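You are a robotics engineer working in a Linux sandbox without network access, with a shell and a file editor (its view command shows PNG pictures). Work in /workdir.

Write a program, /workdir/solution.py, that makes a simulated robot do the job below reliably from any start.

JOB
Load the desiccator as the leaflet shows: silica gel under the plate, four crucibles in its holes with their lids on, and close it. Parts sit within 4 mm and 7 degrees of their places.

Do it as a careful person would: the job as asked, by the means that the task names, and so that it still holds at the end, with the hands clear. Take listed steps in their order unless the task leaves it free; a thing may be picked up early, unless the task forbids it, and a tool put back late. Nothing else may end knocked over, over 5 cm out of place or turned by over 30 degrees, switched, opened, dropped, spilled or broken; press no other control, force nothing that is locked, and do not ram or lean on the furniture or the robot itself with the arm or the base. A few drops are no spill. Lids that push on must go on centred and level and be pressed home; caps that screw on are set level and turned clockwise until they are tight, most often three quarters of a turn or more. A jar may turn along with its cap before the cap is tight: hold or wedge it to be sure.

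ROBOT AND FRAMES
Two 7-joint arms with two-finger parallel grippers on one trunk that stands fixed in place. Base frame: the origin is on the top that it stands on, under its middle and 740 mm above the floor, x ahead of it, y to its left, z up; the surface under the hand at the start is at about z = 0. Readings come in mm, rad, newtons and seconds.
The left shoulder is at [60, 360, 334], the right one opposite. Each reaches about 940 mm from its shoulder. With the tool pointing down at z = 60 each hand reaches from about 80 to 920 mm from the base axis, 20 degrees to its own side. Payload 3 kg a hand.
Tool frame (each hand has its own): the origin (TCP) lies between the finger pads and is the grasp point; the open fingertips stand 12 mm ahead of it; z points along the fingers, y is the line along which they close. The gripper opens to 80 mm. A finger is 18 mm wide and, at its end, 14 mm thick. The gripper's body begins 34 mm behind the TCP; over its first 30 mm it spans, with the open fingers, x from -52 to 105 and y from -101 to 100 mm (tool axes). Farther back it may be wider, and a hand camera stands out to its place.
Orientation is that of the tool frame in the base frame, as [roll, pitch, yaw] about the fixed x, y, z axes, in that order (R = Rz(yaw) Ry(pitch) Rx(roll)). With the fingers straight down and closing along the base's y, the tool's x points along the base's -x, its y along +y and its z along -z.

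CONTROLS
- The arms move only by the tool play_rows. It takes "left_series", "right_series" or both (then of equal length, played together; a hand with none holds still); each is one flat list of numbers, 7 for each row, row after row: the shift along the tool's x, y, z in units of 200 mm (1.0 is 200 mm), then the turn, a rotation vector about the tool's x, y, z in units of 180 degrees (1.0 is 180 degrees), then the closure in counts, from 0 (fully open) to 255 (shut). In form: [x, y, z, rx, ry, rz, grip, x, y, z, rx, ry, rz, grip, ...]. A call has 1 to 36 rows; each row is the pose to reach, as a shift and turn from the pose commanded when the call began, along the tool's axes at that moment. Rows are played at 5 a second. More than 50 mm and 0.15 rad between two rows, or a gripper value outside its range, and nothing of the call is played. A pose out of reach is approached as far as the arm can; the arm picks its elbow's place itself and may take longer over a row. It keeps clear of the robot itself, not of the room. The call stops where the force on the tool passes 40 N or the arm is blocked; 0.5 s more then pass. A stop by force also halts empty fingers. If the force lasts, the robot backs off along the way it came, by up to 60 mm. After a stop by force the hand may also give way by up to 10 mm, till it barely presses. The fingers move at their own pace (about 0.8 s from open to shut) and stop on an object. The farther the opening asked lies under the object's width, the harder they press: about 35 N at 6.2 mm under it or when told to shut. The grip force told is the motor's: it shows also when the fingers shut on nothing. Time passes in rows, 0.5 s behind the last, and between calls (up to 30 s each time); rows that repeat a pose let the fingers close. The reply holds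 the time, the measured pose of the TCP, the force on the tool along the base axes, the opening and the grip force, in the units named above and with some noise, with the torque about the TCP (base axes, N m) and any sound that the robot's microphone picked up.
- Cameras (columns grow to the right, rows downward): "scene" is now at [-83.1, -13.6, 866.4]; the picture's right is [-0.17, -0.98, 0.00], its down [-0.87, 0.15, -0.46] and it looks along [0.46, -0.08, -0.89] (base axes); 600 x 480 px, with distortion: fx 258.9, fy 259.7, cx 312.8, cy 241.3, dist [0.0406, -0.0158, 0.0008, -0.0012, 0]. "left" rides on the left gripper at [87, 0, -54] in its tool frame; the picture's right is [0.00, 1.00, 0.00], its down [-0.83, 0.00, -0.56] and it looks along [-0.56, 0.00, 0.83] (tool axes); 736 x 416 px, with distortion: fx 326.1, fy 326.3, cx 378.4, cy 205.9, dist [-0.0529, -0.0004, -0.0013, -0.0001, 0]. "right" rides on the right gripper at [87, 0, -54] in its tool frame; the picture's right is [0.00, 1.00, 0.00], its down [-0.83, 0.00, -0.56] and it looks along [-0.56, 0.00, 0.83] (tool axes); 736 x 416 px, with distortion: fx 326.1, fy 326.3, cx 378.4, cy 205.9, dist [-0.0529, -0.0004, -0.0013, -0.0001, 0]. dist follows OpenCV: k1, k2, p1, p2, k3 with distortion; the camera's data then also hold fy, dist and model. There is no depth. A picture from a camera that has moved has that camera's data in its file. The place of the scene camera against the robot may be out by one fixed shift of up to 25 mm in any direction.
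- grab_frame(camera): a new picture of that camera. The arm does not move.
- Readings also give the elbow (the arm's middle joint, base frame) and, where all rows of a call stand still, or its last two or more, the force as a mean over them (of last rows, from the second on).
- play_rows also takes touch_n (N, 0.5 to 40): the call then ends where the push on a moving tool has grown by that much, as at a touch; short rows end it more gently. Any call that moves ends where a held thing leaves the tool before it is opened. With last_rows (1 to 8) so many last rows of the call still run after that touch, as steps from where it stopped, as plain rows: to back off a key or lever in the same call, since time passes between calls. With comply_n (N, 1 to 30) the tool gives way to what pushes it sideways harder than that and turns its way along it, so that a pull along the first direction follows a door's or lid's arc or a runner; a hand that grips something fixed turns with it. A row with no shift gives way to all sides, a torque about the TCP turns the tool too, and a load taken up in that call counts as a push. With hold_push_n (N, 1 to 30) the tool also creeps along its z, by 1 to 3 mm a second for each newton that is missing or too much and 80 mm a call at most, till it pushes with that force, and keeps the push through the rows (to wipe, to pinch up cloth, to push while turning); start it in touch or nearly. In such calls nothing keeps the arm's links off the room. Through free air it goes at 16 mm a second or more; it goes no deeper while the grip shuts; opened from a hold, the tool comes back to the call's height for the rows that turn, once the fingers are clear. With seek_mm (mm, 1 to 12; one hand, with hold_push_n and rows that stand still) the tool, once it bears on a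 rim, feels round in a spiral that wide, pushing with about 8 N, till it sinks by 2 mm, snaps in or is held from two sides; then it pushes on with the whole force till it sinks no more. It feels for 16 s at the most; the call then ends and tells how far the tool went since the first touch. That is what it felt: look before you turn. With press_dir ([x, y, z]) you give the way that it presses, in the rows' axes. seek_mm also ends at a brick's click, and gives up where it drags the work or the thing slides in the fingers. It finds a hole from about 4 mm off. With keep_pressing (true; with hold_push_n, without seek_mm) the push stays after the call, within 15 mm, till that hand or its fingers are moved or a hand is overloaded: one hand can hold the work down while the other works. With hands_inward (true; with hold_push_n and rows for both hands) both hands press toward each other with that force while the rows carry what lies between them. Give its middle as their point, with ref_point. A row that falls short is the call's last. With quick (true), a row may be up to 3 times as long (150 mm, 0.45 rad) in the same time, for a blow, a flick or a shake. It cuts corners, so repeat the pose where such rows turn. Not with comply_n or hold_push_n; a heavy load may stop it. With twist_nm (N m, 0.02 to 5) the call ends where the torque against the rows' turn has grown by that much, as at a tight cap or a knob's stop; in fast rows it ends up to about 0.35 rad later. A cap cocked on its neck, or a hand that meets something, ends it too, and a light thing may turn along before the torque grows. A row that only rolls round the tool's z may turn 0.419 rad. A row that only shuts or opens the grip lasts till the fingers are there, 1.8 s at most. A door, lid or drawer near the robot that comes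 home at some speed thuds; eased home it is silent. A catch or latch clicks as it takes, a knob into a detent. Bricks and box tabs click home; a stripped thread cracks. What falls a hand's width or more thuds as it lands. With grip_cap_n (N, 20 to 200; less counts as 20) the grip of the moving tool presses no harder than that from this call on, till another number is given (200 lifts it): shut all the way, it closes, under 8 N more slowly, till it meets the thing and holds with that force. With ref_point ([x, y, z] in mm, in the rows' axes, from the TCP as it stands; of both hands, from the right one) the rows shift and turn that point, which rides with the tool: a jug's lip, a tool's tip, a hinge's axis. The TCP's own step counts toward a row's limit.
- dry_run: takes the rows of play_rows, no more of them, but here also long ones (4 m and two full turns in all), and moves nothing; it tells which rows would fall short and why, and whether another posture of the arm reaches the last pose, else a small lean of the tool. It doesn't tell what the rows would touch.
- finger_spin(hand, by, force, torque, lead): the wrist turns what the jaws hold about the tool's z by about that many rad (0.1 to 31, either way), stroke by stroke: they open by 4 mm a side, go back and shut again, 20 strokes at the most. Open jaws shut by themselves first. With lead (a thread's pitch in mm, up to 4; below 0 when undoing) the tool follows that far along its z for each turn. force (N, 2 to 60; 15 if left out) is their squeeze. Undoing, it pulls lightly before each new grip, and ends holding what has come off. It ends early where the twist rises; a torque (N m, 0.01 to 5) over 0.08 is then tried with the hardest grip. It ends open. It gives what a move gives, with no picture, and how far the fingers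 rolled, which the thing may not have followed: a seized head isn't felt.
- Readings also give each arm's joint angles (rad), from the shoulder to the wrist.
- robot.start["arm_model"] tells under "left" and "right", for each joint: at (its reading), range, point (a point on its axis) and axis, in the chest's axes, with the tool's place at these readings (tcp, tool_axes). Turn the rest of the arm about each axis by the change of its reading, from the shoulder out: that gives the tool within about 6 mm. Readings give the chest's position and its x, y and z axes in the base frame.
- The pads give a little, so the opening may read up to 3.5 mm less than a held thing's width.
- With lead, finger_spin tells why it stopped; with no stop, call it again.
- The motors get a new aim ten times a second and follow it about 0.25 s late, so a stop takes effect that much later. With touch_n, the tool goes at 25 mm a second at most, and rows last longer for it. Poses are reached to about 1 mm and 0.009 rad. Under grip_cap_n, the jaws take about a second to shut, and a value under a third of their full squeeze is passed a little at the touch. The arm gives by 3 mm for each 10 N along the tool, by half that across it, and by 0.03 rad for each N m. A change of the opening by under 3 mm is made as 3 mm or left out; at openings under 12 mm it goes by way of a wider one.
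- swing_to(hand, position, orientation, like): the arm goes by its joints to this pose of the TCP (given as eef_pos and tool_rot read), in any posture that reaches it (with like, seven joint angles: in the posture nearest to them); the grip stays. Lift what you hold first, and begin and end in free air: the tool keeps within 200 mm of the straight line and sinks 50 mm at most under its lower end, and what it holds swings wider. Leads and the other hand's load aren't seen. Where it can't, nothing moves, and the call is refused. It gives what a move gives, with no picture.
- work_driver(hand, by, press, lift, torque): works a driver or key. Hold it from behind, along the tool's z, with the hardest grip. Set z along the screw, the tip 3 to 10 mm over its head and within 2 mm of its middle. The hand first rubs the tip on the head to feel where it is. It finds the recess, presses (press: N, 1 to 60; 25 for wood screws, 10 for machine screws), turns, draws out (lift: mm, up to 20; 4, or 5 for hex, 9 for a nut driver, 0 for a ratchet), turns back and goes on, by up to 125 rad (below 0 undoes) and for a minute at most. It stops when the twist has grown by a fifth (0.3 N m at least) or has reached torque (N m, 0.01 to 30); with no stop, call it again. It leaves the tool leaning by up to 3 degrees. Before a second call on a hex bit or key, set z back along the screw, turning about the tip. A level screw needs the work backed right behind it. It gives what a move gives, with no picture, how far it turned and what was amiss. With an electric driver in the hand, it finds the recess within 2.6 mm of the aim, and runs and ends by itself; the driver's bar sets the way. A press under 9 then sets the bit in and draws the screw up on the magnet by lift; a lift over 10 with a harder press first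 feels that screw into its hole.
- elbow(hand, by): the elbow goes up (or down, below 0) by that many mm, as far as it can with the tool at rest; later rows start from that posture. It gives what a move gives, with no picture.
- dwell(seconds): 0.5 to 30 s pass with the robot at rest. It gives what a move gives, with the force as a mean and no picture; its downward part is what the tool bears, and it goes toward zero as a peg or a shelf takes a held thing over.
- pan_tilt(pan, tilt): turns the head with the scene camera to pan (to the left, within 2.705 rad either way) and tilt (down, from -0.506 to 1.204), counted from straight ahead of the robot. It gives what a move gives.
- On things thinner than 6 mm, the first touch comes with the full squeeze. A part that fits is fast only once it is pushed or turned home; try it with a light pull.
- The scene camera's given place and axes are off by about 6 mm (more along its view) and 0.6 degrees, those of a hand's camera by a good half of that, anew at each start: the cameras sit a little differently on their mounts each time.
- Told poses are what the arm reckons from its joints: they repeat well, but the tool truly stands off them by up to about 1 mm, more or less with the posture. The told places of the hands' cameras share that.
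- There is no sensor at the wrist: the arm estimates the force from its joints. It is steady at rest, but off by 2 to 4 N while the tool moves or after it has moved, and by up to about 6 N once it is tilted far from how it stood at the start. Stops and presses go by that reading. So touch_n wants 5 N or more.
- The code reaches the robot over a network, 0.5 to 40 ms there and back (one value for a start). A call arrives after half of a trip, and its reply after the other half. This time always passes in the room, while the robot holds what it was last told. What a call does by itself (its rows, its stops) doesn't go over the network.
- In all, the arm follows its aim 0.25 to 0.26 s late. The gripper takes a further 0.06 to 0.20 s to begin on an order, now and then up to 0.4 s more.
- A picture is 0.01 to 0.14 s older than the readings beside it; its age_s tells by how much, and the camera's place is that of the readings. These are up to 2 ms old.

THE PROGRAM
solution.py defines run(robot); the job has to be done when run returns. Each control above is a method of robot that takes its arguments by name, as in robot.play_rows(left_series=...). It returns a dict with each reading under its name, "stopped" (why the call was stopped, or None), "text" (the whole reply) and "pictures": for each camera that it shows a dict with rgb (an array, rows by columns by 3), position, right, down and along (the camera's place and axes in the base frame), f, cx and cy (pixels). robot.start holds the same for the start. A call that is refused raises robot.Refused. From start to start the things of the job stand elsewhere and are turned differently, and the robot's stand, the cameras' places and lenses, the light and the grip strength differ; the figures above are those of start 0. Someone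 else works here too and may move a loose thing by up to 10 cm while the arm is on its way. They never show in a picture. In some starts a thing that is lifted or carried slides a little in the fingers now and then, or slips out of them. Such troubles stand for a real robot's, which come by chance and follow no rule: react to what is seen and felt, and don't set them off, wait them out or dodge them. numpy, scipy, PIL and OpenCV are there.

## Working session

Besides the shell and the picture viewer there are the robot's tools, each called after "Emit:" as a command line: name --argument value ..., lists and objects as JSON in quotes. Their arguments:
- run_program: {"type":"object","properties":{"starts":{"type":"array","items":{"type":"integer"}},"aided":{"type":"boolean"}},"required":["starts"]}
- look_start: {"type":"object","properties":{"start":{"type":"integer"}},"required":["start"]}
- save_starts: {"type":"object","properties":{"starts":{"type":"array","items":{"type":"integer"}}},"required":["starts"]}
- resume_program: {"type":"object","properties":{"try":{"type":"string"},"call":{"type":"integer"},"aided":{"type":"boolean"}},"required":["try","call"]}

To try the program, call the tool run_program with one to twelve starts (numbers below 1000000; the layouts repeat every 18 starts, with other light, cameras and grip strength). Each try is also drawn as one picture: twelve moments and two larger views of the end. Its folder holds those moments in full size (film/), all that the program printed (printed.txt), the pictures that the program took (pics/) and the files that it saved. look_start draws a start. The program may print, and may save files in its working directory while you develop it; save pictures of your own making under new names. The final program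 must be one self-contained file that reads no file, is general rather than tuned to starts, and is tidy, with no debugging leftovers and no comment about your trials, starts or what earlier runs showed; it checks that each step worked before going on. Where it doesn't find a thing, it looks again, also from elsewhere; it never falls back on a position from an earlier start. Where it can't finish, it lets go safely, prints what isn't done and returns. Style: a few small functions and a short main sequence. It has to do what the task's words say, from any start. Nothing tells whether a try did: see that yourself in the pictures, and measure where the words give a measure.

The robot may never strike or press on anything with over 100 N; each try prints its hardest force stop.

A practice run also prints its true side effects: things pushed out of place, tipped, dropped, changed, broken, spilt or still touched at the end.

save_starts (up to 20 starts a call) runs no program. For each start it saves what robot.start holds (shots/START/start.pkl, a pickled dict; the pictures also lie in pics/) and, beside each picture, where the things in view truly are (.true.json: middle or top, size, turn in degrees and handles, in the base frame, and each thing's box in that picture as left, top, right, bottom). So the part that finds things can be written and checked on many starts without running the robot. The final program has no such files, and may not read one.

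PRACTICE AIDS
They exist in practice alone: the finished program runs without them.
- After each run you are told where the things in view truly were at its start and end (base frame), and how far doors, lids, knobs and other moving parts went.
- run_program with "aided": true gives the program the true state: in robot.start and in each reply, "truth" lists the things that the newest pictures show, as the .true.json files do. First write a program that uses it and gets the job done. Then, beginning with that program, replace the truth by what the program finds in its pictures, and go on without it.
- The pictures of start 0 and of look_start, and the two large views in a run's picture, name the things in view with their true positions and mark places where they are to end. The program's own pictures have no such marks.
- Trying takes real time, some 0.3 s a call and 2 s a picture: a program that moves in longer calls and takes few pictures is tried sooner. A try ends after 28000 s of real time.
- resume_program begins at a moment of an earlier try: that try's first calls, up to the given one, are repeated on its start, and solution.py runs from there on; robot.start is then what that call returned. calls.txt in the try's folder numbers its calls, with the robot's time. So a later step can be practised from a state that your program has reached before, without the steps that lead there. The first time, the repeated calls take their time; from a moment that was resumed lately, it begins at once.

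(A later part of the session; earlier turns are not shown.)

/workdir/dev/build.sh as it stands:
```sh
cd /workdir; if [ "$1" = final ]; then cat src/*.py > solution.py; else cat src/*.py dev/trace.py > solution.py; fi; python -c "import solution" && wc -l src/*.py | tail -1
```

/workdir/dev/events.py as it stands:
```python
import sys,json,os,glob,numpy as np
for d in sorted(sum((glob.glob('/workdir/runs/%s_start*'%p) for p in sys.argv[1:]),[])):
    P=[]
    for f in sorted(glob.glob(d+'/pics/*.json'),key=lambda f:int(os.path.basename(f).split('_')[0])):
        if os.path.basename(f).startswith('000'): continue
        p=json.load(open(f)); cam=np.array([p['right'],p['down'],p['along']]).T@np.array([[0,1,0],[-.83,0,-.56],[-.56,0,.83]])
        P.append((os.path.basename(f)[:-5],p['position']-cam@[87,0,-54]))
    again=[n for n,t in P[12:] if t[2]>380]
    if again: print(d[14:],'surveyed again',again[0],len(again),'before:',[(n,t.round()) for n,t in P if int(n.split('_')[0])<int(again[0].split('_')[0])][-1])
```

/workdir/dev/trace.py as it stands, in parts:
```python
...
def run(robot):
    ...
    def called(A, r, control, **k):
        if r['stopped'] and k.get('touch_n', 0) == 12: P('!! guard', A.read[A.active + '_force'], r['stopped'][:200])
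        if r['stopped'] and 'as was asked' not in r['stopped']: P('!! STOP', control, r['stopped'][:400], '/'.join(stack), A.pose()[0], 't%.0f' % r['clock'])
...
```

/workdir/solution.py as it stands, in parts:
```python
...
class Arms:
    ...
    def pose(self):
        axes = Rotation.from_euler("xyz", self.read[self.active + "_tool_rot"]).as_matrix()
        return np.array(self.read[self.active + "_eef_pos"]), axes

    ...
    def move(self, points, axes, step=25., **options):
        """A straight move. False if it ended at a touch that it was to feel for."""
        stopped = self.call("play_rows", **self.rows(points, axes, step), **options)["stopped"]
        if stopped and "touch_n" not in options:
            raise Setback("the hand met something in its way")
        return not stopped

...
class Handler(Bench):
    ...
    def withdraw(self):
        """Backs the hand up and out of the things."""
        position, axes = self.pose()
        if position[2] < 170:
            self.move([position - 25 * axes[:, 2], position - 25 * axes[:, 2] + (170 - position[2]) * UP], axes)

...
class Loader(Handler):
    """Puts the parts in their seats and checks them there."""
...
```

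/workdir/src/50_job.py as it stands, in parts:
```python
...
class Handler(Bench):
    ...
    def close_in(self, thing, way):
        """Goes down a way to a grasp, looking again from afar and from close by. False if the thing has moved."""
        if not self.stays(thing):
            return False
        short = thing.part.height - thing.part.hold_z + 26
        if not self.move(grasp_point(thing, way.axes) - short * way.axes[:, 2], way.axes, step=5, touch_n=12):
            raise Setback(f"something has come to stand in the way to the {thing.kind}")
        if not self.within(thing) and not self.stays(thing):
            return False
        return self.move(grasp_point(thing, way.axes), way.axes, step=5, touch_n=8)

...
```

```bash
cd /workdir && cp old/final_23of24.py solution.py; for s in 8101 8102 8105 8111; do echo == $s; cut -c1-260 runs/065_start$s/out.txt; done
```

```text
== 8101
mounts [-0.7  1.7  0.6 -0.   0.3  0.6] [-1.4  1.6 -1.9 -0.1  0.2 -0.2]
survey t62 12 pic 11 call 50  []
pick tin [148.4  70.    0. ] r lean -0 w56.5 t92
!! Setback no arm gets there fetch/reach [149.   69.8 145.9] t92 pic 13 call 61
   lower tin dz -0.2  held [-0.1  0.3 26.9] [0.4 0.1] (array([ 0.7,  1.1, -0. ]), 0)
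survey t133 12 pic 20 call 95  []
pick tin [199.3  40.2   0. ] r lean -0 w56.7 t173
!! miss lower tin dz 92.4 touch held [-0.6  0.6 24.8] [ 0.2 -0.4] (array([-232.2,  480.9,   -1.6]), 1)
   lower tin dz -0.5 touch held [-0.9  0.5 25.8] [ 0.3 -0.4] (array([ 0.6,  0.1, -0. ]), 1)
!! close_in tin [214.1 -22.3   0. ] None pic 27
pick tin [215.8 -23.7   0. ] l lean -30 w56.4 t229
   lower tin dz -0.1  held [-13.3   0.7  23.5] [31.3 -0.4] (array([-1.7,  1.7,  0.8]), 0)
pick tin [198.5  41.9   0. ] r lean -0 w56.2 t262
   lower tin dz 29.7  held [-0.3 -0.1 25. ] [ 0.2 -0.1] (array([ 0.7,  0.1, -0.9]), 0)
!! no sits 0 tin [ 6.5 -9.3  0. ] tilt 0 true [  7. -10.] 0 pic 35
pick crucible [188.3 158.    0. ] r lean 0 w38.5 t302
   lower crucible dz 1.2  held [-0.7 -0.6 34.6] [1.  0.7] (array([-0.5, -0.2,  0.4]), 0)
   lower crucible dz 0.0  held [-1.1 -0.1 35.8] [1.9 0.3] (array([-0.6, -0.3,  2. ]), 1)
!! centred [-0.5  1.2  6. ]
   sits 0 tin [-0.5  1.2  0. ] tilt 0 true [0. 1.] 0 pic 41
   sits 0 tin [-0.5  1.2  0. ] tilt 0 true [0. 1.] 0 pic 42
END placed 1 t345 real 387 cpu 31 {'play_rows': 136, 'swing_to': 157, 'dry_run': 7, 'pic': 44} pics 43
== 8102
mounts [1.6 0.8 3.8 0.2 0.2 0.2] [-2.3 -4.3 -2.3  0.2  0.   0.3]
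survey t60 12 pic 11 call 50  []
pick tin [484.4  73.    0. ] l lean -1 w56.9 t84
!! Setback no arm gets there fetch/reach [483.6  74.4 145.8] t84 pic 13 call 59
   lower tin dz 0.3  held [-0.8  0.3 25.1] [ 0.8 -0.1] (array([-0.7,  0.1, -0.2]), 0)
survey t125 12 pic 20 call 93  []
pick tin [398.1   1.3   0. ] r lean -0 w56.5 t156
!! miss lower tin dz 92.8 touch held [-0.7  0.4 25. ] [-0.8  0.3] (array([-269.4,  340.6,   -1.1]), 0)
   lower tin dz 0.6  held [-1.1  0.4 25.4] [-0.2  0.2] (array([ 1.8, -0.3, -0.9]), 0)
pick tin [399.3 120.1   0. ] r lean -0 w56.2 t194
   lower tin dz 27.9  held [ 0.5  0.3 26.4] [-0.4 -0.1] (array([-0.1, -0.7, -1. ]), 0)
   sits 0 tin [-1.7  0.4  0. ] tilt 0 true [-2.  0.] 0 pic 29
   sits 0 tin [-1.7  0.4  0. ] tilt 0 true [-2.  0.] 0 pic 30
END placed 1 t211 real 250 cpu 26 {'play_rows': 77, 'swing_to': 100, 'dry_run': 6, 'pic': 32} pics 31
== 8105
mounts [ 0.9  0.7 -5.  -0.1  0.2 -0.2] [-0.2 -0.7 -0.6 -0.   0.   0.3]
survey t62 12 pic 11 call 50  []
pick tin [177.3 139.5   0. ] r lean 0 w56.7 t90
!! Setback no arm gets there fetch/reach [177.4 138.5 146.8] t90 pic 13 call 61
   lower tin dz 0.3  held [ 0.2 -0.5 25.3] [ 0.1 -0.7] (array([ 0.2, -0.2, -0.8]), 0)
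survey t130 12 pic 20 call 95  []
pick tin [199.4  80.4   0. ] r lean -0 w56.7 t165
!! miss lower tin dz 92.1 touch held [ 0.5  0.3 25.9] [ 0.6 -0.2] (array([-448.5,  324.2,   -1.3]), 0)
   lower tin dz 0.7  held [ 1.4 -0.4 25.1] [ 0.1 -0.2] (array([ 0.9, -0.2, -1.6]), 0)
pick tin [200.4  80.7   0. ] r lean -0 w56.7 t200
   lower tin dz 29.2  held [ 0.   0.6 26.2] [ 0.4 -0.7] (array([ 0.9, -1. , -0.4]), 0)
   sits 0 tin [-0.2 -0.5  0. ] tilt 0 true [ 0. -1.] 0 pic 29
   sits 0 tin [-0.2 -0.5  0. ] tilt 0 true [ 0. -1.] 0 pic 30
END placed 1 t215 real 252 cpu 26 {'play_rows': 71, 'swing_to': 105, 'dry_run': 4, 'pic': 33} pics 31
== 8111
mounts [ 0.7 -2.   3.4 -0.1  0.2  0.4] [ 2.7  0.8  3.3 -0.4  0.  -0.1]
survey t61 12 pic 11 call 50  []
pick tin [100.2 140.3   0. ] r lean 0 w56.9 t91
!! Setback no arm gets there fetch/reach [100.2 141.1 145.5] t91 pic 13 call 61
   lower tin dz 0.6  held [-0.6  0.7 26.3] [0.1 0.2] (array([ 2.3,  0.6, -1. ]), 0)
survey t135 12 pic 20 call 97  []
pick tin [238.9 200.7   0. ] r lean 0 w56.2 t168
!! miss lower tin dz 91.0 touch held [ 1.3  0.9 26.6] [-0.2 -0.5] (array([ 96.8, 555.5,  -1.1]), 0)
   lower tin dz 0.3  held [ 1.2  1.1 26.1] [-0.9 -0.4] (array([ 0.9, -0.5, -0.9]), 1)
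pick tin [240.2 160.    0. ] r lean -0 w56.2 t200
   lower tin dz 29.1  held [-0.6  0.7 26.4] [ 0.3 -0.5] (array([ 0.3,  0.3, -0.1]), 0)
   sits 0 tin [-0.5  0.   0. ] tilt 0 true [-1.  0.] 0 pic 29
   sits 0 tin [-0.5  0.   0. ] tilt 0 true [-1.  0.] 0 pic 30
END placed 1 t213 real 251 cpu 26 {'play_rows': 72, 'swing_to': 104, 'dry_run': 4, 'pic': 32} pics 31
```

```bash
cd /workdir && sed -n '64,72p' runs/064_start8054/calls.txt | cut -c1-200; cat src/*.py > solution.py; cat >> solution.py <<'E'


def run(robot):  # development only
    A = Loader(robot); A.active = "left"; A.grip["left"] = 3
    position, axes = A.pose()
    print("from", position.round(1), A.read["left_force"])
    ok = A.move([181.4, 45.5, 53], axes, step=5, touch_n=12)
    print(ok, A.pose()[0].round(1), A.read["left_force"], A.read["stopped"])
    A.withdraw()
E
```

```text
64 96.5 s grab_frame
65 98.8 s swing_to
66 98.8 s dry_run
67 100.3 s play_rows
68 100.3 s grab_frame
69 101.5 s play_rows
70 103.1 s play_rows
71 104.4 s play_rows
72 105.9 s swing_to
```

Emit:
resume_program --try "064_start8054" --call 68 --aided true

```text
start 8054: the program ran to its end; ended at 104 s after 2 calls; force stops 1, the hardest at 40 N; side effects: none; picture: runs/066_start8054/film.png
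truly, at the start (base frame, mm): glass desiccator middle [251.0, -141.0, 46.0], turned -88.0 degrees; silica gel tin middle [182.0, 46.0, 12.0], turned -49.0 degrees; porcelain plate middle [449.0, 113.0, 24.0], turned 178.0 degrees; crucible middle [398.0, -16.0, 19.0], turned 137.0 degrees; crucible lid middle [521.0, -129.0, 12.0], turned -2.0 degrees; crucible middle [611.0, 198.0, 19.0], turned -92.0 degrees; crucible lid middle [423.0, -145.0, 12.0], turned 131.0 degrees; crucible middle [223.0, 174.0, 19.0], turned 64.0 degrees; crucible lid middle [269.0, -374.0, 12.0], turned -91.0 degrees; crucible middle [313.0, 256.0, 19.0], turned 126.0 degrees; crucible lid middle [175.0, -294.0, 12.0], turned 39.0 degrees; desiccator lid middle [441.0, -363.0, 38.0], turned 93.0 degrees; leaflet middle [684.0, -88.0, 133.0], turned -93.0 degrees
truly, at the end (base frame, mm): glass desiccator middle [290.0, -10.0, 46.0], turned -89.0 degrees; silica gel tin middle [182.0, 46.0, 12.0], turned -49.0 degrees; porcelain plate middle [449.0, 113.0, 24.0], turned 178.0 degrees; crucible middle [398.0, -16.0, 19.0], turned 137.0 degrees; crucible lid middle [521.0, -129.0, 12.0], turned -2.0 degrees; crucible middle [611.0, 198.0, 19.0], turned -92.0 degrees; crucible lid middle [423.0, -145.0, 12.0], turned 131.0 degrees; crucible middle [223.0, 174.0, 19.0], turned 64.0 degrees; crucible lid middle [269.0, -374.0, 12.0], turned -91.0 degrees; crucible lid middle [175.0, -294.0, 12.0], turned 39.0 degrees; desiccator lid middle [441.0, -363.0, 38.0], turned 93.0 degrees
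from [181.6  45.7 145.9] [1.5, -0.3, 0.6]
False [180.9  45.6 104.2] [1.4, 0.1, 0.9] stopped in row 10 (left hand): the force on the tool passed its limit at 40 N (the readings are from after the stop); the commanded pose is now the measured one
```

```bash
cd /workdir && cp old/final_23of24.py solution.py; cp runs/064_start8054/pics/082_left.png /tmp/b.png
```

```text
(no output)
```

View /tmp/b.png

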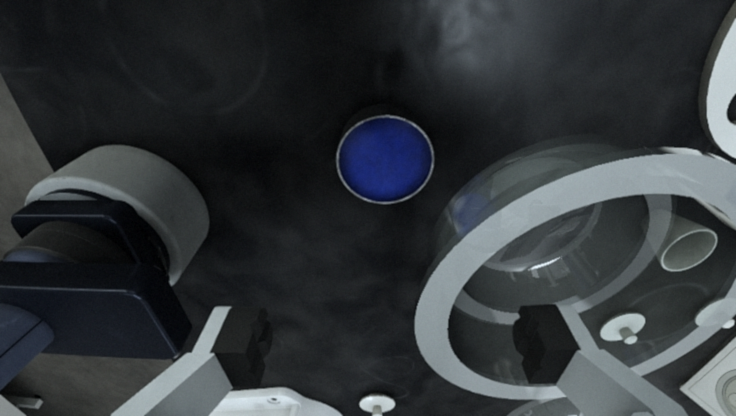

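```bash
cd /workdir && sed -i 's/way.axes, step=5, touch_n=12):/way.axes, step=5, touch_n=8):/' src/50_job.py && sed -i "s/if r\['stopped'\] and k.get('touch_n', 0) == 12: P/if r['stopped'] and k.get('touch_n', 0) == 8: P/" dev/trace.py && bash dev/build.sh final && cp solution.py old/final_candidate10.py && md5sum solution.py && awk 'length>120' solution.py | wc -l && diff old/final_candidate9.py solution.py
```

```text
 1234 total
5bb136a0fd336ec0c35fab0a34ee88a3  solution.py
0
525c525
<         """The rows that lead from the present pose through the points, in steps of at most that length."""
---
>         """The rows that lead from the present pose through the points, in steps of about that length."""
528,529c528,530
<         path = [here]
<         for point in np.reshape(points, (-1, 3)):
---
>         path, points = [here], np.vstack([here, points])
>         step = max(step, np.linalg.norm(np.diff(points, axis=0), axis=1).sum() / 30)  # a call takes 36 rows at most
>         for point in points[1:]:
763c764
<                 self.bowl, self.things, self.home, bowl_seen = bowl, [bowl], bowl.foot.copy(), True
---
>                 self.bowl, self.things, bowl_seen = bowl, [bowl], True
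764a766
>                 self.home = bowl.foot.copy()
812a815
> CRAMPED = 18  # the cost of a grasp that leaves the hand hardly any room
864c867,868
<         self.move(grasp_point(thing, way.axes) - short * way.axes[:, 2], way.axes)
---
>         if not self.move(grasp_point(thing, way.axes) - short * way.axes[:, 2], way.axes, step=5, touch_n=8):
>             raise Setback(f"something has come to stand in the way to the {thing.kind}")
904c908
<         """Takes the held thing straight down to a spot. False if it met something on the way."""
---
>         """Takes the held thing straight down to a spot, feeling its way. Gives how far short of there it stopped."""
906c910
<         self.move([[*end[:2], self.pose()[0][2] - 10], end + (115 - spot[2] if inside else 25) * UP], axes)
---
>         self.move([[*end[:2], self.pose()[0][2] - 10], end + (115 - spot[2]) * UP], axes)
910c914
<         return self.pose()[0][2] - end[2] < 2.3
---
>         return self.pose()[0][2] - end[2]
932c936
<         ways = [Way(axes, spots[i] - self.hang(axes) + np.outer([100, 50, 0], UP), costs[i], spots[i])
---
>         ways = [Way(axes, spots[i] - self.hang(axes) + np.outer([125, 60, 0], UP), costs[i], spots[i])
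934,936c938,944
<         way = self.reach({self.active: 0}, ways, held.part.width + held.part.play)
<         self.feel_held(self.view())
<         self.lower(way.note, way.axes)
---
>         while True:
>             way = self.reach({self.active: 0}, ways, held.part.width + held.part.play)
>             self.feel_held(self.view())
>             if self.lower(way.note, way.axes) < 20:
>                 break
>             self.move(way.points[0], way.axes)
>             ways = [other for other in ways if apart(other.note, way.note) > 200]  # that patch is no longer free
944c952
<         spots = self.home + ring(40, 0, count=16)[:, :3]
---
>         spots = self.home + ring(44, 0, count=16)[:, :3]
947c955
<         if np.linalg.norm(shift) < 10 or self.grasp_cost(thing, BOTH, self.things) == np.inf:
---
>         if np.linalg.norm(shift) < 5 or self.grasp_cost(thing, BOTH, self.things) == np.inf:
983c991
<         """If the desiccator is going to be in the way, it is slid now, while it has no load that could shift."""
---
>         """If the desiccator is going to be in the way, it is slid now, while the tin can still be put right."""
986c994
<             if self.grasp_cost(thing, BOTH, parts) == np.inf:
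---
>             if self.grasp_cost(thing, BOTH, parts) > CRAMPED:
993,994c1001,1002
< # Each crucible is looked at again before the lids go on, and each lid before the cover.
< ORDER = [0, 1, 2, 3, 4, 5, 2, 3, 4, 6, 7, 8, 9, 6, 7, 8, 10]
---
> # The tin is looked at again before the plate goes in, each crucible before the lids, and each lid before the cover.
> ORDER = [0, 0, 1, 2, 3, 4, 5, 2, 3, 4, 6, 7, 8, 9, 6, 7, 8, 10]
1084c1092
<             seated = self.lower(self.seat(step)[0] + part.spare * UP, self.levelled(way.axes))
---
>             seated = self.lower(self.seat(step)[0] + part.spare * UP, self.levelled(way.axes)) < 2.3
1187d1194
<         self.clear_ways()
1189a1197,1198
>                 if STEPS[step] is TIN:
>                     self.clear_ways()
```

Emit:
run_program --starts '[9000,9001,9002,9003,9004,9005,9006,9007,9008,9009,9010,9011]' --aided false

```text
start 9000: the program ran to its end; ended at 558 s after 364 calls; force stops 0; side effects: none; picture: runs/067_start9000/film.png
truly, at the start (base frame, mm): glass desiccator middle [354.0, -130.0, 46.0], turned 90.0 degrees; silica gel tin middle [500.0, -183.0, 12.0], turned -169.0 degrees; porcelain plate middle [409.0, 69.0, 24.0], turned 16.0 degrees; crucible middle [465.0, 332.0, 19.0], turned -85.0 degrees; crucible lid middle [98.0, -243.0, 12.0], turned -106.0 degrees; crucible middle [182.0, -22.0, 19.0], turned 146.0 degrees; crucible lid middle [181.0, -153.0, 12.0], turned 132.0 degrees; crucible middle [696.0, 93.0, 19.0], turned -38.0 degrees; crucible lid middle [417.0, -547.0, 12.0], turned 61.0 degrees; crucible middle [390.0, 217.0, 19.0], turned 111.0 degrees; desiccator lid middle [401.0, -343.0, 38.0], turned 82.0 degrees; leaflet middle [694.0,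 -199.0, 133.0], turned -93.0 degrees
truly, at the end (base frame, mm): glass desiccator middle [354.0, -130.0, 46.0], turned 90.0 degrees; porcelain plate middle [354.0, -131.0, 66.0], turned -87.0 degrees; crucible lid middle [323.0, -166.0, 75.0], turned -12.0 degrees; crucible lid middle [389.0, -162.0, 75.0], turned -118.0 degrees; crucible lid middle [385.0, -97.0, 75.0], turned 153.0 degrees; crucible middle [319.0, -99.0, 51.0], turned 130.0 degrees; crucible lid middle [319.0, -99.0, 75.0], turned 124.0 degrees; desiccator lid middle [355.0, -130.0, 130.0], turned 82.0 degrees
The desiccator is loaded and closed.

start 9001: the program ran to its end; ended at 534 s after 370 calls; force stops 0; side effects: none; picture: runs/067_start9001/film.png
truly, at the start (base frame, mm): glass desiccator middle [367.0, -39.0, 46.0], turned 97.0 degrees; silica gel tin middle [150.0, 70.0, 12.0], turned 70.0 degrees; porcelain plate middle [463.0, 191.0, 24.0], turned 123.0 degrees; crucible middle [188.0, 157.0, 19.0], turned 2.0 degrees; crucible lid middle [177.0, -99.0, 12.0], turned -138.0 degrees; crucible middle [272.0, 311.0, 19.0], turned -144.0 degrees; crucible lid middle [304.0, -482.0, 12.0], turned -14.0 degrees; crucible middle [481.0, 349.0, 19.0], turned 78.0 degrees; crucible lid middle [198.0, -270.0, 12.0], turned 66.0 degrees; crucible middle [459.0, 417.0, 19.0], turned -11.0 degrees; crucible lid middle [322.0, -263.0, 12.0], turned -85.0 degrees; desiccator lid middle [455.0, -265.0, 38.0], turned 90.0 degrees; leaflet middle [694.0, -118.0, 133.0], turned -86.0 degrees
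truly, at the end (base frame, mm): glass desiccator middle [367.0, -39.0, 46.0], turned 96.0 degrees; porcelain plate middle [367.0, -38.0, 66.0], turned 90.0 degrees; crucible middle [400.0, -72.0, 51.0], turned -26.0 degrees; crucible lid middle [399.0, -4.0, 75.0], turned -60.0 degrees; crucible middle [400.0, -5.0, 51.0], turned -79.0 degrees; crucible lid middle [333.0, -6.0, 75.0], turned -89.0 degrees; crucible middle [333.0, -72.0, 51.0], turned -44.0 degrees; crucible lid middle [400.0, -72.0, 75.0], turned -34.0 degrees; crucible middle [333.0, -5.0, 51.0], turned -158.0 degrees; crucible lid middle [334.0, -71.0, 75.0], turned 3.0 degrees; desiccator lid middle [367.0, -39.0, 130.0], turned 89.0 degrees
The desiccator is loaded and closed.

start 9002: the program ran to its end; ended at 506 s after 350 calls; force stops 0; side effects: none; picture: runs/067_start9002/film.png
truly, at the start (base frame, mm): glass desiccator middle [496.0, -159.0, 46.0], turned -68.0 degrees; silica gel tin middle [484.0, 73.0, 12.0], turned -78.0 degrees; porcelain plate middle [258.0, 101.0, 24.0], turned -169.0 degrees; crucible middle [213.0, -77.0, 19.0], turned 138.0 degrees; crucible lid middle [674.0, -96.0, 12.0], turned 159.0 degrees; crucible middle [123.0, 130.0, 19.0], turned 94.0 degrees; crucible lid middle [803.0, 171.0, 12.0], turned -53.0 degrees; crucible middle [126.0, -206.0, 19.0], turned 123.0 degrees; crucible lid middle [777.0, -197.0, 12.0], turned -26.0 degrees; crucible middle [96.0, -107.0, 19.0], turned -120.0 degrees; crucible lid middle [811.0, -44.0, 12.0], turned 173.0 degrees; desiccator lid middle [653.0, 81.0, 38.0], turned 180.0 degrees; leaflet middle [412.0, 353.0, 133.0], turned -3.0 degrees
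truly, at the end (base frame, mm): glass desiccator middle [496.0, -159.0, 46.0], turned -68.0 degrees; porcelain plate middle [498.0, -160.0, 66.0], turned 89.0 degrees; crucible middle [465.0, -126.0, 51.0], turned -75.0 degrees; crucible lid middle [466.0, -126.0, 75.0], turned 51.0 degrees; crucible lid middle [530.0, -193.0, 75.0], turned -158.0 degrees; crucible middle [532.0, -127.0, 50.0], turned 81.0 degrees; crucible lid middle [532.0, -127.0, 75.0], turned 31.0 degrees; crucible middle [464.0, -192.0, 51.0], turned 139.0 degrees; crucible lid middle [464.0, -192.0, 75.0], turned -125.0 degrees; desiccator lid middle [497.0, -160.0, 130.0], turned 179.0 degrees
The desiccator is loaded and closed.

start 9003: the program ran to its end; ended at 579 s after 368 calls; force stops 0; side effects: none; picture: runs/067_start9003/film.png
truly, at the start (base frame, mm): glass desiccator middle [308.0, -156.0, 46.0], turned 91.0 degrees; silica gel tin middle [219.0, 127.0, 12.0], turned -174.0 degrees; porcelain plate middle [355.0, 56.0, 24.0], turned -167.0 degrees; crucible middle [296.0, 198.0, 19.0], turned -84.0 degrees; crucible lid middle [340.0, -557.0, 12.0], turned 119.0 degrees; crucible middle [465.0, 272.0, 19.0], turned -160.0 degrees; crucible lid middle [216.0, -335.0, 12.0], turned 54.0 degrees; crucible middle [336.0, 281.0, 19.0], turned -144.0 degrees; crucible lid middle [87.0, -196.0, 12.0], turned -59.0 degrees; crucible middle [78.0, 60.0, 19.0], turned 132.0 degrees; desiccator lid middle [405.0, -365.0, 38.0], turned 90.0 degrees; leaflet middle [628.0, -182.0, 133.0], turned -93.0 degrees
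truly, at the end (base frame, mm): glass desiccator middle [308.0, -157.0, 46.0], turned 91.0 degrees; porcelain plate middle [306.0, -157.0, 66.0], turned 91.0 degrees; crucible middle [338.0, -123.0, 51.0], turned 18.0 degrees; crucible lid middle [339.0, -124.0, 75.0], turned -139.0 degrees; crucible lid middle [271.0, -125.0, 75.0], turned 161.0 degrees; crucible lid middle [339.0, -190.0, 75.0], turned 149.0 degrees; crucible lid middle [273.0, -192.0, 75.0], turned 18.0 degrees; desiccator lid middle [306.0, -156.0, 130.0], turned 93.0 degrees
The desiccator is loaded and closed.

start 9004: the program ran to its end; ended at 485 s after 325 calls; force stops 0; side effects: none; picture: runs/067_start9004/film.png
truly, at the start (base frame, mm): glass desiccator middle [350.0, -130.0, 46.0], turned 90.0 degrees; silica gel tin middle [510.0, -137.0, 12.0], turned -31.0 degrees; porcelain plate middle [460.0, 85.0, 24.0], turned 110.0 degrees; crucible middle [361.0, 233.0, 19.0], turned -39.0 degrees; crucible lid middle [173.0, -216.0, 12.0], turned -91.0 degrees; crucible middle [185.0, 29.0, 19.0], turned 40.0 degrees; crucible lid middle [232.0, -337.0, 12.0], turned -156.0 degrees; crucible middle [194.0, -81.0, 19.0], turned 78.0 degrees; crucible middle [636.0, 210.0, 19.0], turned -154.0 degrees; crucible lid middle [389.0, -551.0, 12.0], turned 137.0 degrees; desiccator lid middle [421.0, -378.0, 38.0], turned 100.0 degrees; leaflet middle [692.0, -165.0, 133.0], turned -83.0 degrees
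truly, at the end (base frame, mm): glass desiccator middle [350.0, -130.0, 46.0], turned 90.0 degrees; porcelain plate middle [349.0, -132.0, 66.0], turned 1.0 degrees; crucible lid middle [383.0, -164.0, 75.0], turned 148.0 degrees; crucible middle [381.0, -98.0, 51.0], turned 102.0 degrees; crucible lid middle [381.0, -98.0, 75.0], turned -140.0 degrees; crucible lid middle [316.0, -166.0, 75.0], turned 127.0 degrees; crucible lid middle [314.0, -100.0, 75.0], turned -118.0 degrees; desiccator lid middle [350.0, -131.0, 130.0], turned -140.0 degrees
The desiccator is loaded and closed.

start 9005: the program ran to its end; ended at 492 s after 331 calls; force stops 0; side effects: none; picture: runs/067_start9005/film.png
truly, at the start (base frame, mm): glass desiccator middle [349.0, -54.0, 46.0], turned 83.0 degrees; silica gel tin middle [177.0, 140.0, 12.0], turned 71.0 degrees; porcelain plate middle [407.0, 196.0, 24.0], turned 85.0 degrees; crucible middle [206.0, 232.0, 19.0], turned -29.0 degrees; crucible lid middle [521.0, 47.0, 12.0], turned -5.0 degrees; crucible middle [283.0, 132.0, 19.0], turned -6.0 degrees; crucible lid middle [136.0, 6.0, 12.0], turned -77.0 degrees; crucible middle [628.0, 264.0, 19.0], turned 28.0 degrees; crucible lid middle [419.0, -397.0, 12.0], turned -175.0 degrees; crucible middle [219.0, 306.0, 19.0], turned -19.0 degrees; crucible lid middle [126.0, -190.0, 12.0], turned -108.0 degrees; desiccator lid middle [455.0, -265.0, 38.0], turned 90.0 degrees; leaflet middle [690.0, -95.0, 133.0], turned -91.0 degrees
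truly, at the end (base frame, mm): glass desiccator middle [349.0, -54.0, 46.0], turned 84.0 degrees; porcelain plate middle [351.0, -54.0, 66.0], turned 0.0 degrees; crucible lid middle [384.0, -21.0, 75.0], turned -122.0 degrees; crucible lid middle [317.0, -22.0, 75.0], turned -168.0 degrees; crucible lid middle [318.0, -87.0, 75.0], turned 157.0 degrees; crucible middle [318.0, -21.0, 51.0], turned 133.0 degrees; crucible lid middle [384.0, -86.0, 75.0], turned 101.0 degrees; desiccator lid middle [349.0, -54.0, 130.0], turned 90.0 degrees
The desiccator is loaded and closed.

start 9006: the program ran to its end; ended at 552 s after 361 calls; force stops 0; side effects: none; picture: runs/067_start9006/film.png
truly, at the start (base frame, mm): glass desiccator middle [350.0, -130.0, 46.0], turned 90.0 degrees; silica gel tin middle [514.0, -108.0, 12.0], turned -30.0 degrees; porcelain plate middle [432.0, 133.0, 24.0], turned 81.0 degrees; crucible middle [215.0, -81.0, 19.0], turned 39.0 degrees; crucible middle [649.0, 167.0, 19.0], turned -171.0 degrees; crucible middle [377.0, 327.0, 19.0], turned 155.0 degrees; crucible lid middle [293.0, -290.0, 12.0], turned 158.0 degrees; crucible middle [209.0, 157.0, 19.0], turned -88.0 degrees; crucible lid middle [217.0, -275.0, 12.0], turned -142.0 degrees; desiccator lid middle [436.0, -451.0, 38.0], turned -178.0 degrees; leaflet middle [683.0, -142.0, 133.0], turned -91.0 degrees
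truly, at the end (base frame, mm): glass desiccator middle [350.0, -130.0, 46.0], turned 90.0 degrees; porcelain plate middle [351.0, -129.0, 66.0], turned 0.0 degrees; crucible lid middle [319.0, -162.0, 75.0], turned -55.0 degrees; crucible lid middle [319.0, -96.0, 75.0], turned -154.0 degrees; crucible lid middle [383.0, -96.0, 75.0], turned -66.0 degrees; crucible middle [384.0, -96.0, 51.0], turned -29.0 degrees; crucible lid middle [385.0, -162.0, 75.0], turned 175.0 degrees; desiccator lid middle [350.0, -129.0, 130.0], turned -148.0 degrees
The desiccator is loaded and closed.

start 9007: the program ran to its end; ended at 443 s after 305 calls; force stops 0; side effects: none; picture: runs/067_start9007/film.png
truly, at the start (base frame, mm): glass desiccator middle [414.0, -58.0, 46.0], turned 178.0 degrees; silica gel tin middle [525.0, 215.0, 12.0], turned 62.0 degrees; porcelain plate middle [327.0, 187.0, 24.0], turned 89.0 degrees; crucible middle [166.0, 167.0, 19.0], turned 84.0 degrees; crucible lid middle [205.0, 5.0, 12.0], turned -134.0 degrees; crucible middle [331.0, 441.0, 19.0], turned -135.0 degrees; crucible lid middle [488.0, -425.0, 12.0], turned -83.0 degrees; crucible middle [186.0, 234.0, 19.0], turned -137.0 degrees; crucible lid middle [210.0, -213.0, 12.0], turned -157.0 degrees; crucible middle [436.0, 384.0, 19.0], turned -79.0 degrees; crucible lid middle [276.0, -332.0, 12.0], turned -149.0 degrees; desiccator lid middle [426.0, -263.0, 38.0], turned 90.0 degrees; leaflet middle [704.0, -33.0, 133.0], turned -96.0 degrees; bottle cap middle [925.0, -492.0, 197.0], turned -102.0 degrees
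truly, at the end (base frame, mm): glass desiccator middle [414.0, -58.0, 46.0], turned 178.0 degrees; porcelain plate middle [413.0, -57.0, 66.0], turned 1.0 degrees; crucible lid middle [445.0, -23.0, 75.0], turned -33.0 degrees; crucible lid middle [378.0, -23.0, 75.0], turned 156.0 degrees; crucible lid middle [447.0, -90.0, 75.0], turned -142.0 degrees; crucible middle [380.0, -24.0, 51.0], turned -47.0 degrees; crucible lid middle [381.0, -90.0, 75.0], turned -106.0 degrees; desiccator lid middle [413.0, -58.0, 130.0], turned 90.0 degrees
The desiccator is loaded and closed.

start 9008: the program ran to its end; ended at 641 s after 414 calls; force stops 0; side effects: none; picture: runs/067_start9008/film.png
truly, at the start (base frame, mm): glass desiccator middle [251.0, -141.0, 46.0], turned -88.0 degrees; silica gel tin middle [181.0, 46.0, 12.0], turned -49.0 degrees; porcelain plate middle [449.0, 113.0, 24.0], turned 178.0 degrees; crucible middle [398.0, -16.0, 19.0], turned 137.0 degrees; crucible lid middle [521.0, -129.0, 12.0], turned -2.0 degrees; crucible middle [611.0, 198.0, 19.0], turned -92.0 degrees; crucible lid middle [423.0, -145.0, 12.0], turned 131.0 degrees; crucible middle [223.0, 174.0, 19.0], turned 64.0 degrees; crucible lid middle [269.0, -374.0, 12.0], turned -91.0 degrees; crucible middle [313.0, 256.0, 19.0], turned 126.0 degrees; crucible lid middle [175.0, -294.0, 12.0], turned 39.0 degrees; desiccator lid middle [441.0, -363.0, 38.0], turned 93.0 degrees; leaflet middle [684.0, -88.0, 133.0], turned -93.0 degrees
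truly, at the end (base frame, mm): glass desiccator middle [266.0, -101.0, 46.0], turned -89.0 degrees; porcelain plate middle [266.0, -100.0, 66.0], turned 91.0 degrees; crucible lid middle [300.0, -133.0, 75.0], turned 104.0 degrees; crucible lid middle [232.0, -68.0, 75.0], turned -109.0 degrees; crucible middle [298.0, -67.0, 51.0], turned 130.0 degrees; crucible lid middle [298.0, -67.0, 75.0], turned 165.0 degrees; crucible lid middle [233.0, -133.0, 75.0], turned -137.0 degrees; desiccator lid middle [267.0, -100.0, 130.0], turned 93.0 degrees
The desiccator is loaded and closed.

start 9009: the program ran to its end; ended at 569 s after 373 calls; force stops 0; side effects: none; picture: runs/067_start9009/film.png
truly, at the start (base frame, mm): glass desiccator middle [410.0, -64.0, 46.0], turned -178.0 degrees; silica gel tin middle [92.0, -98.0, 12.0], turned -2.0 degrees; porcelain plate middle [435.0, 136.0, 24.0], turned 85.0 degrees; crucible middle [115.0, 27.0, 19.0], turned -165.0 degrees; crucible lid middle [206.0, -116.0, 12.0], turned -39.0 degrees; crucible middle [448.0, 281.0, 19.0], turned 83.0 degrees; crucible middle [330.0, 289.0, 19.0], turned -154.0 degrees; crucible lid middle [393.0, -505.0, 12.0], turned 92.0 degrees; crucible middle [119.0, 118.0, 19.0], turned -112.0 degrees; crucible lid middle [82.0, -182.0, 12.0], turned -170.0 degrees; desiccator lid middle [409.0, -352.0, 38.0], turned 82.0 degrees; leaflet middle [674.0, -25.0, 133.0], turned -89.0 degrees; bottle cap middle [875.0, -542.0, 197.0], turned -102.0 degrees
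truly, at the end (base frame, mm): glass desiccator middle [410.0, -64.0, 46.0], turned -178.0 degrees; porcelain plate middle [410.0, -66.0, 66.0], turned 0.0 degrees; crucible lid middle [443.0, -98.0, 75.0], turned 73.0 degrees; crucible lid middle [377.0, -98.0, 75.0], turned -149.0 degrees; crucible middle [443.0, -32.0, 50.0], turned -97.0 degrees; crucible lid middle [377.0, -32.0, 75.0], turned -71.0 degrees; crucible lid middle [443.0, -33.0, 75.0], turned 114.0 degrees; desiccator lid middle [409.0, -65.0, 130.0], turned -173.0 degrees
The desiccator is loaded and closed.

start 9010: the program ran to its end; ended at 513 s after 342 calls; force stops 0; side effects: none; picture: runs/067_start9010/film.png
truly, at the start (base frame, mm): glass desiccator middle [341.0, -103.0, 46.0], turned 96.0 degrees; silica gel tin middle [197.0, 65.0, 12.0], turned -82.0 degrees; porcelain plate middle [396.0, 129.0, 24.0], turned -1.0 degrees; crucible middle [522.0, 141.0, 19.0], turned -49.0 degrees; crucible lid middle [128.0, -173.0, 12.0], turned 152.0 degrees; crucible middle [140.0, 184.0, 19.0], turned -60.0 degrees; crucible lid middle [205.0, -301.0, 12.0], turned -83.0 degrees; crucible middle [257.0, 322.0, 19.0], turned -24.0 degrees; crucible lid middle [324.0, -561.0, 12.0], turned 25.0 degrees; crucible middle [369.0, 301.0, 19.0], turned 91.0 degrees; desiccator lid middle [383.0, -362.0, 38.0], turned 111.0 degrees; leaflet middle [633.0, -199.0, 133.0], turned -84.0 degrees; bottle cap middle [875.0, -592.0, 197.0], turned -102.0 degrees; reagent bottle middle [875.0, -592.0, 139.0], turned -102.0 degrees
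truly, at the end (base frame, mm): glass desiccator middle [340.0, -102.0, 46.0], turned 96.0 degrees; porcelain plate middle [339.0, -101.0, 66.0], turned -89.0 degrees; crucible middle [307.0, -134.0, 50.0], turned -172.0 degrees; crucible lid middle [372.0, -133.0, 75.0], turned 169.0 degrees; crucible lid middle [306.0, -134.0, 75.0], turned 96.0 degrees; crucible middle [306.0, -68.0, 50.0], turned 128.0 degrees; crucible lid middle [372.0, -66.0, 75.0], turned -138.0 degrees; crucible lid middle [305.0, -69.0, 75.0], turned 22.0 degrees; desiccator lid middle [340.0, -102.0, 130.0], turned 111.0 degrees
The desiccator is loaded and closed.

start 9011: the program ran to its end; ended at 511 s after 344 calls; force stops 0; side effects: none; picture: runs/067_start9011/film.png
truly, at the start (base frame, mm): glass desiccator middle [345.0, -96.0, 46.0], turned 83.0 degrees; silica gel tin middle [100.0, 142.0, 12.0], turned 41.0 degrees; porcelain plate middle [429.0, 123.0, 24.0], turned 95.0 degrees; crucible middle [543.0, -52.0, 19.0], turned -83.0 degrees; crucible lid middle [168.0, -150.0, 12.0], turned 164.0 degrees; crucible middle [361.0, 258.0, 19.0], turned -60.0 degrees; crucible lid middle [283.0, -314.0, 12.0], turned 126.0 degrees; crucible middle [524.0, 310.0, 19.0], turned -97.0 degrees; crucible middle [264.0, 74.0, 19.0], turned 102.0 degrees; crucible lid middle [208.0, -356.0, 12.0], turned 104.0 degrees; desiccator lid middle [455.0, -322.0, 38.0], turned 90.0 degrees; leaflet middle [702.0, -81.0, 133.0], turned -91.0 degrees
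truly, at the end (base frame, mm): glass desiccator middle [345.0, -96.0, 46.0], turned 84.0 degrees; porcelain plate middle [345.0, -98.0, 66.0], turned 0.0 degrees; crucible lid middle [379.0, -130.0, 75.0], turned -92.0 degrees; crucible lid middle [379.0, -64.0, 75.0], turned -41.0 degrees; crucible middle [312.0, -131.0, 50.0], turned 142.0 degrees; crucible lid middle [312.0, -131.0, 75.0], turned -75.0 degrees; crucible middle [312.0, -64.0, 51.0], turned 90.0 degrees; crucible lid middle [311.0, -64.0, 75.0], turned 165.0 degrees; desiccator lid middle [346.0, -96.0, 130.0], turned 90.0 degrees
The desiccator is loaded and closed.
```

```bash
cd /workdir && md5sum solution.py old/final_candidate10.py && python dev/check_pics.py 067; python dev/events.py 067
```

```text
5bb136a0fd336ec0c35fab0a34ee88a3  solution.py
5bb136a0fd336ec0c35fab0a34ee88a3  old/final_candidate10.py
067_start9000 tin 111_left.png [-0.9  0.4] 1.0 mm match [1. 1.] pictures 74
067_start9001 tin 103_right.png [0.9 0.3] 1.0 mm match [0.37 1.  ] pictures 75
067_start9002 tin 089_left.png [-0.8  0.4] 0.9 mm match [0.77 1.  ] pictures 71
067_start9003 tin 109_left.png [-0.3 -0.5] 0.6 mm match [0.43 1.  ] pictures 72
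067_start9004 tin 107_left.png [-1.4  0.1] 1.4 mm match [0.28 1.  ] pictures 66
067_start9005 tin 089_right.png [-0.2  0.3] 0.4 mm match [0.99 1.  ] pictures 67
067_start9006 tin 089_left.png [ 0.9 -0.4] 1.0 mm match [0.99 1.  ] pictures 72
067_start9007 tin 089_left.png [ 1.1 -1. ] 1.4 mm match [1. 1.] pictures 63
067_start9008 tin 160_left.png [-0.1 -0.1] 0.1 mm match [0.96 1.  ] pictures 81
067_start9009 tin 107_left.png [-1.2 -1.3] 1.8 mm match [0.5 1. ] pictures 74
067_start9010 tin 087_right.png [0.3 1.1] 1.2 mm match [1. 1.] pictures 69
067_start9011 tin 088_right.png [-0.7 -1.1] 1.2 mm match [0.99 1.  ] pictures 69
067_start9001 surveyed again 361_right 6 before: ('352_right', array([ 456., -264.,  104.]))
```

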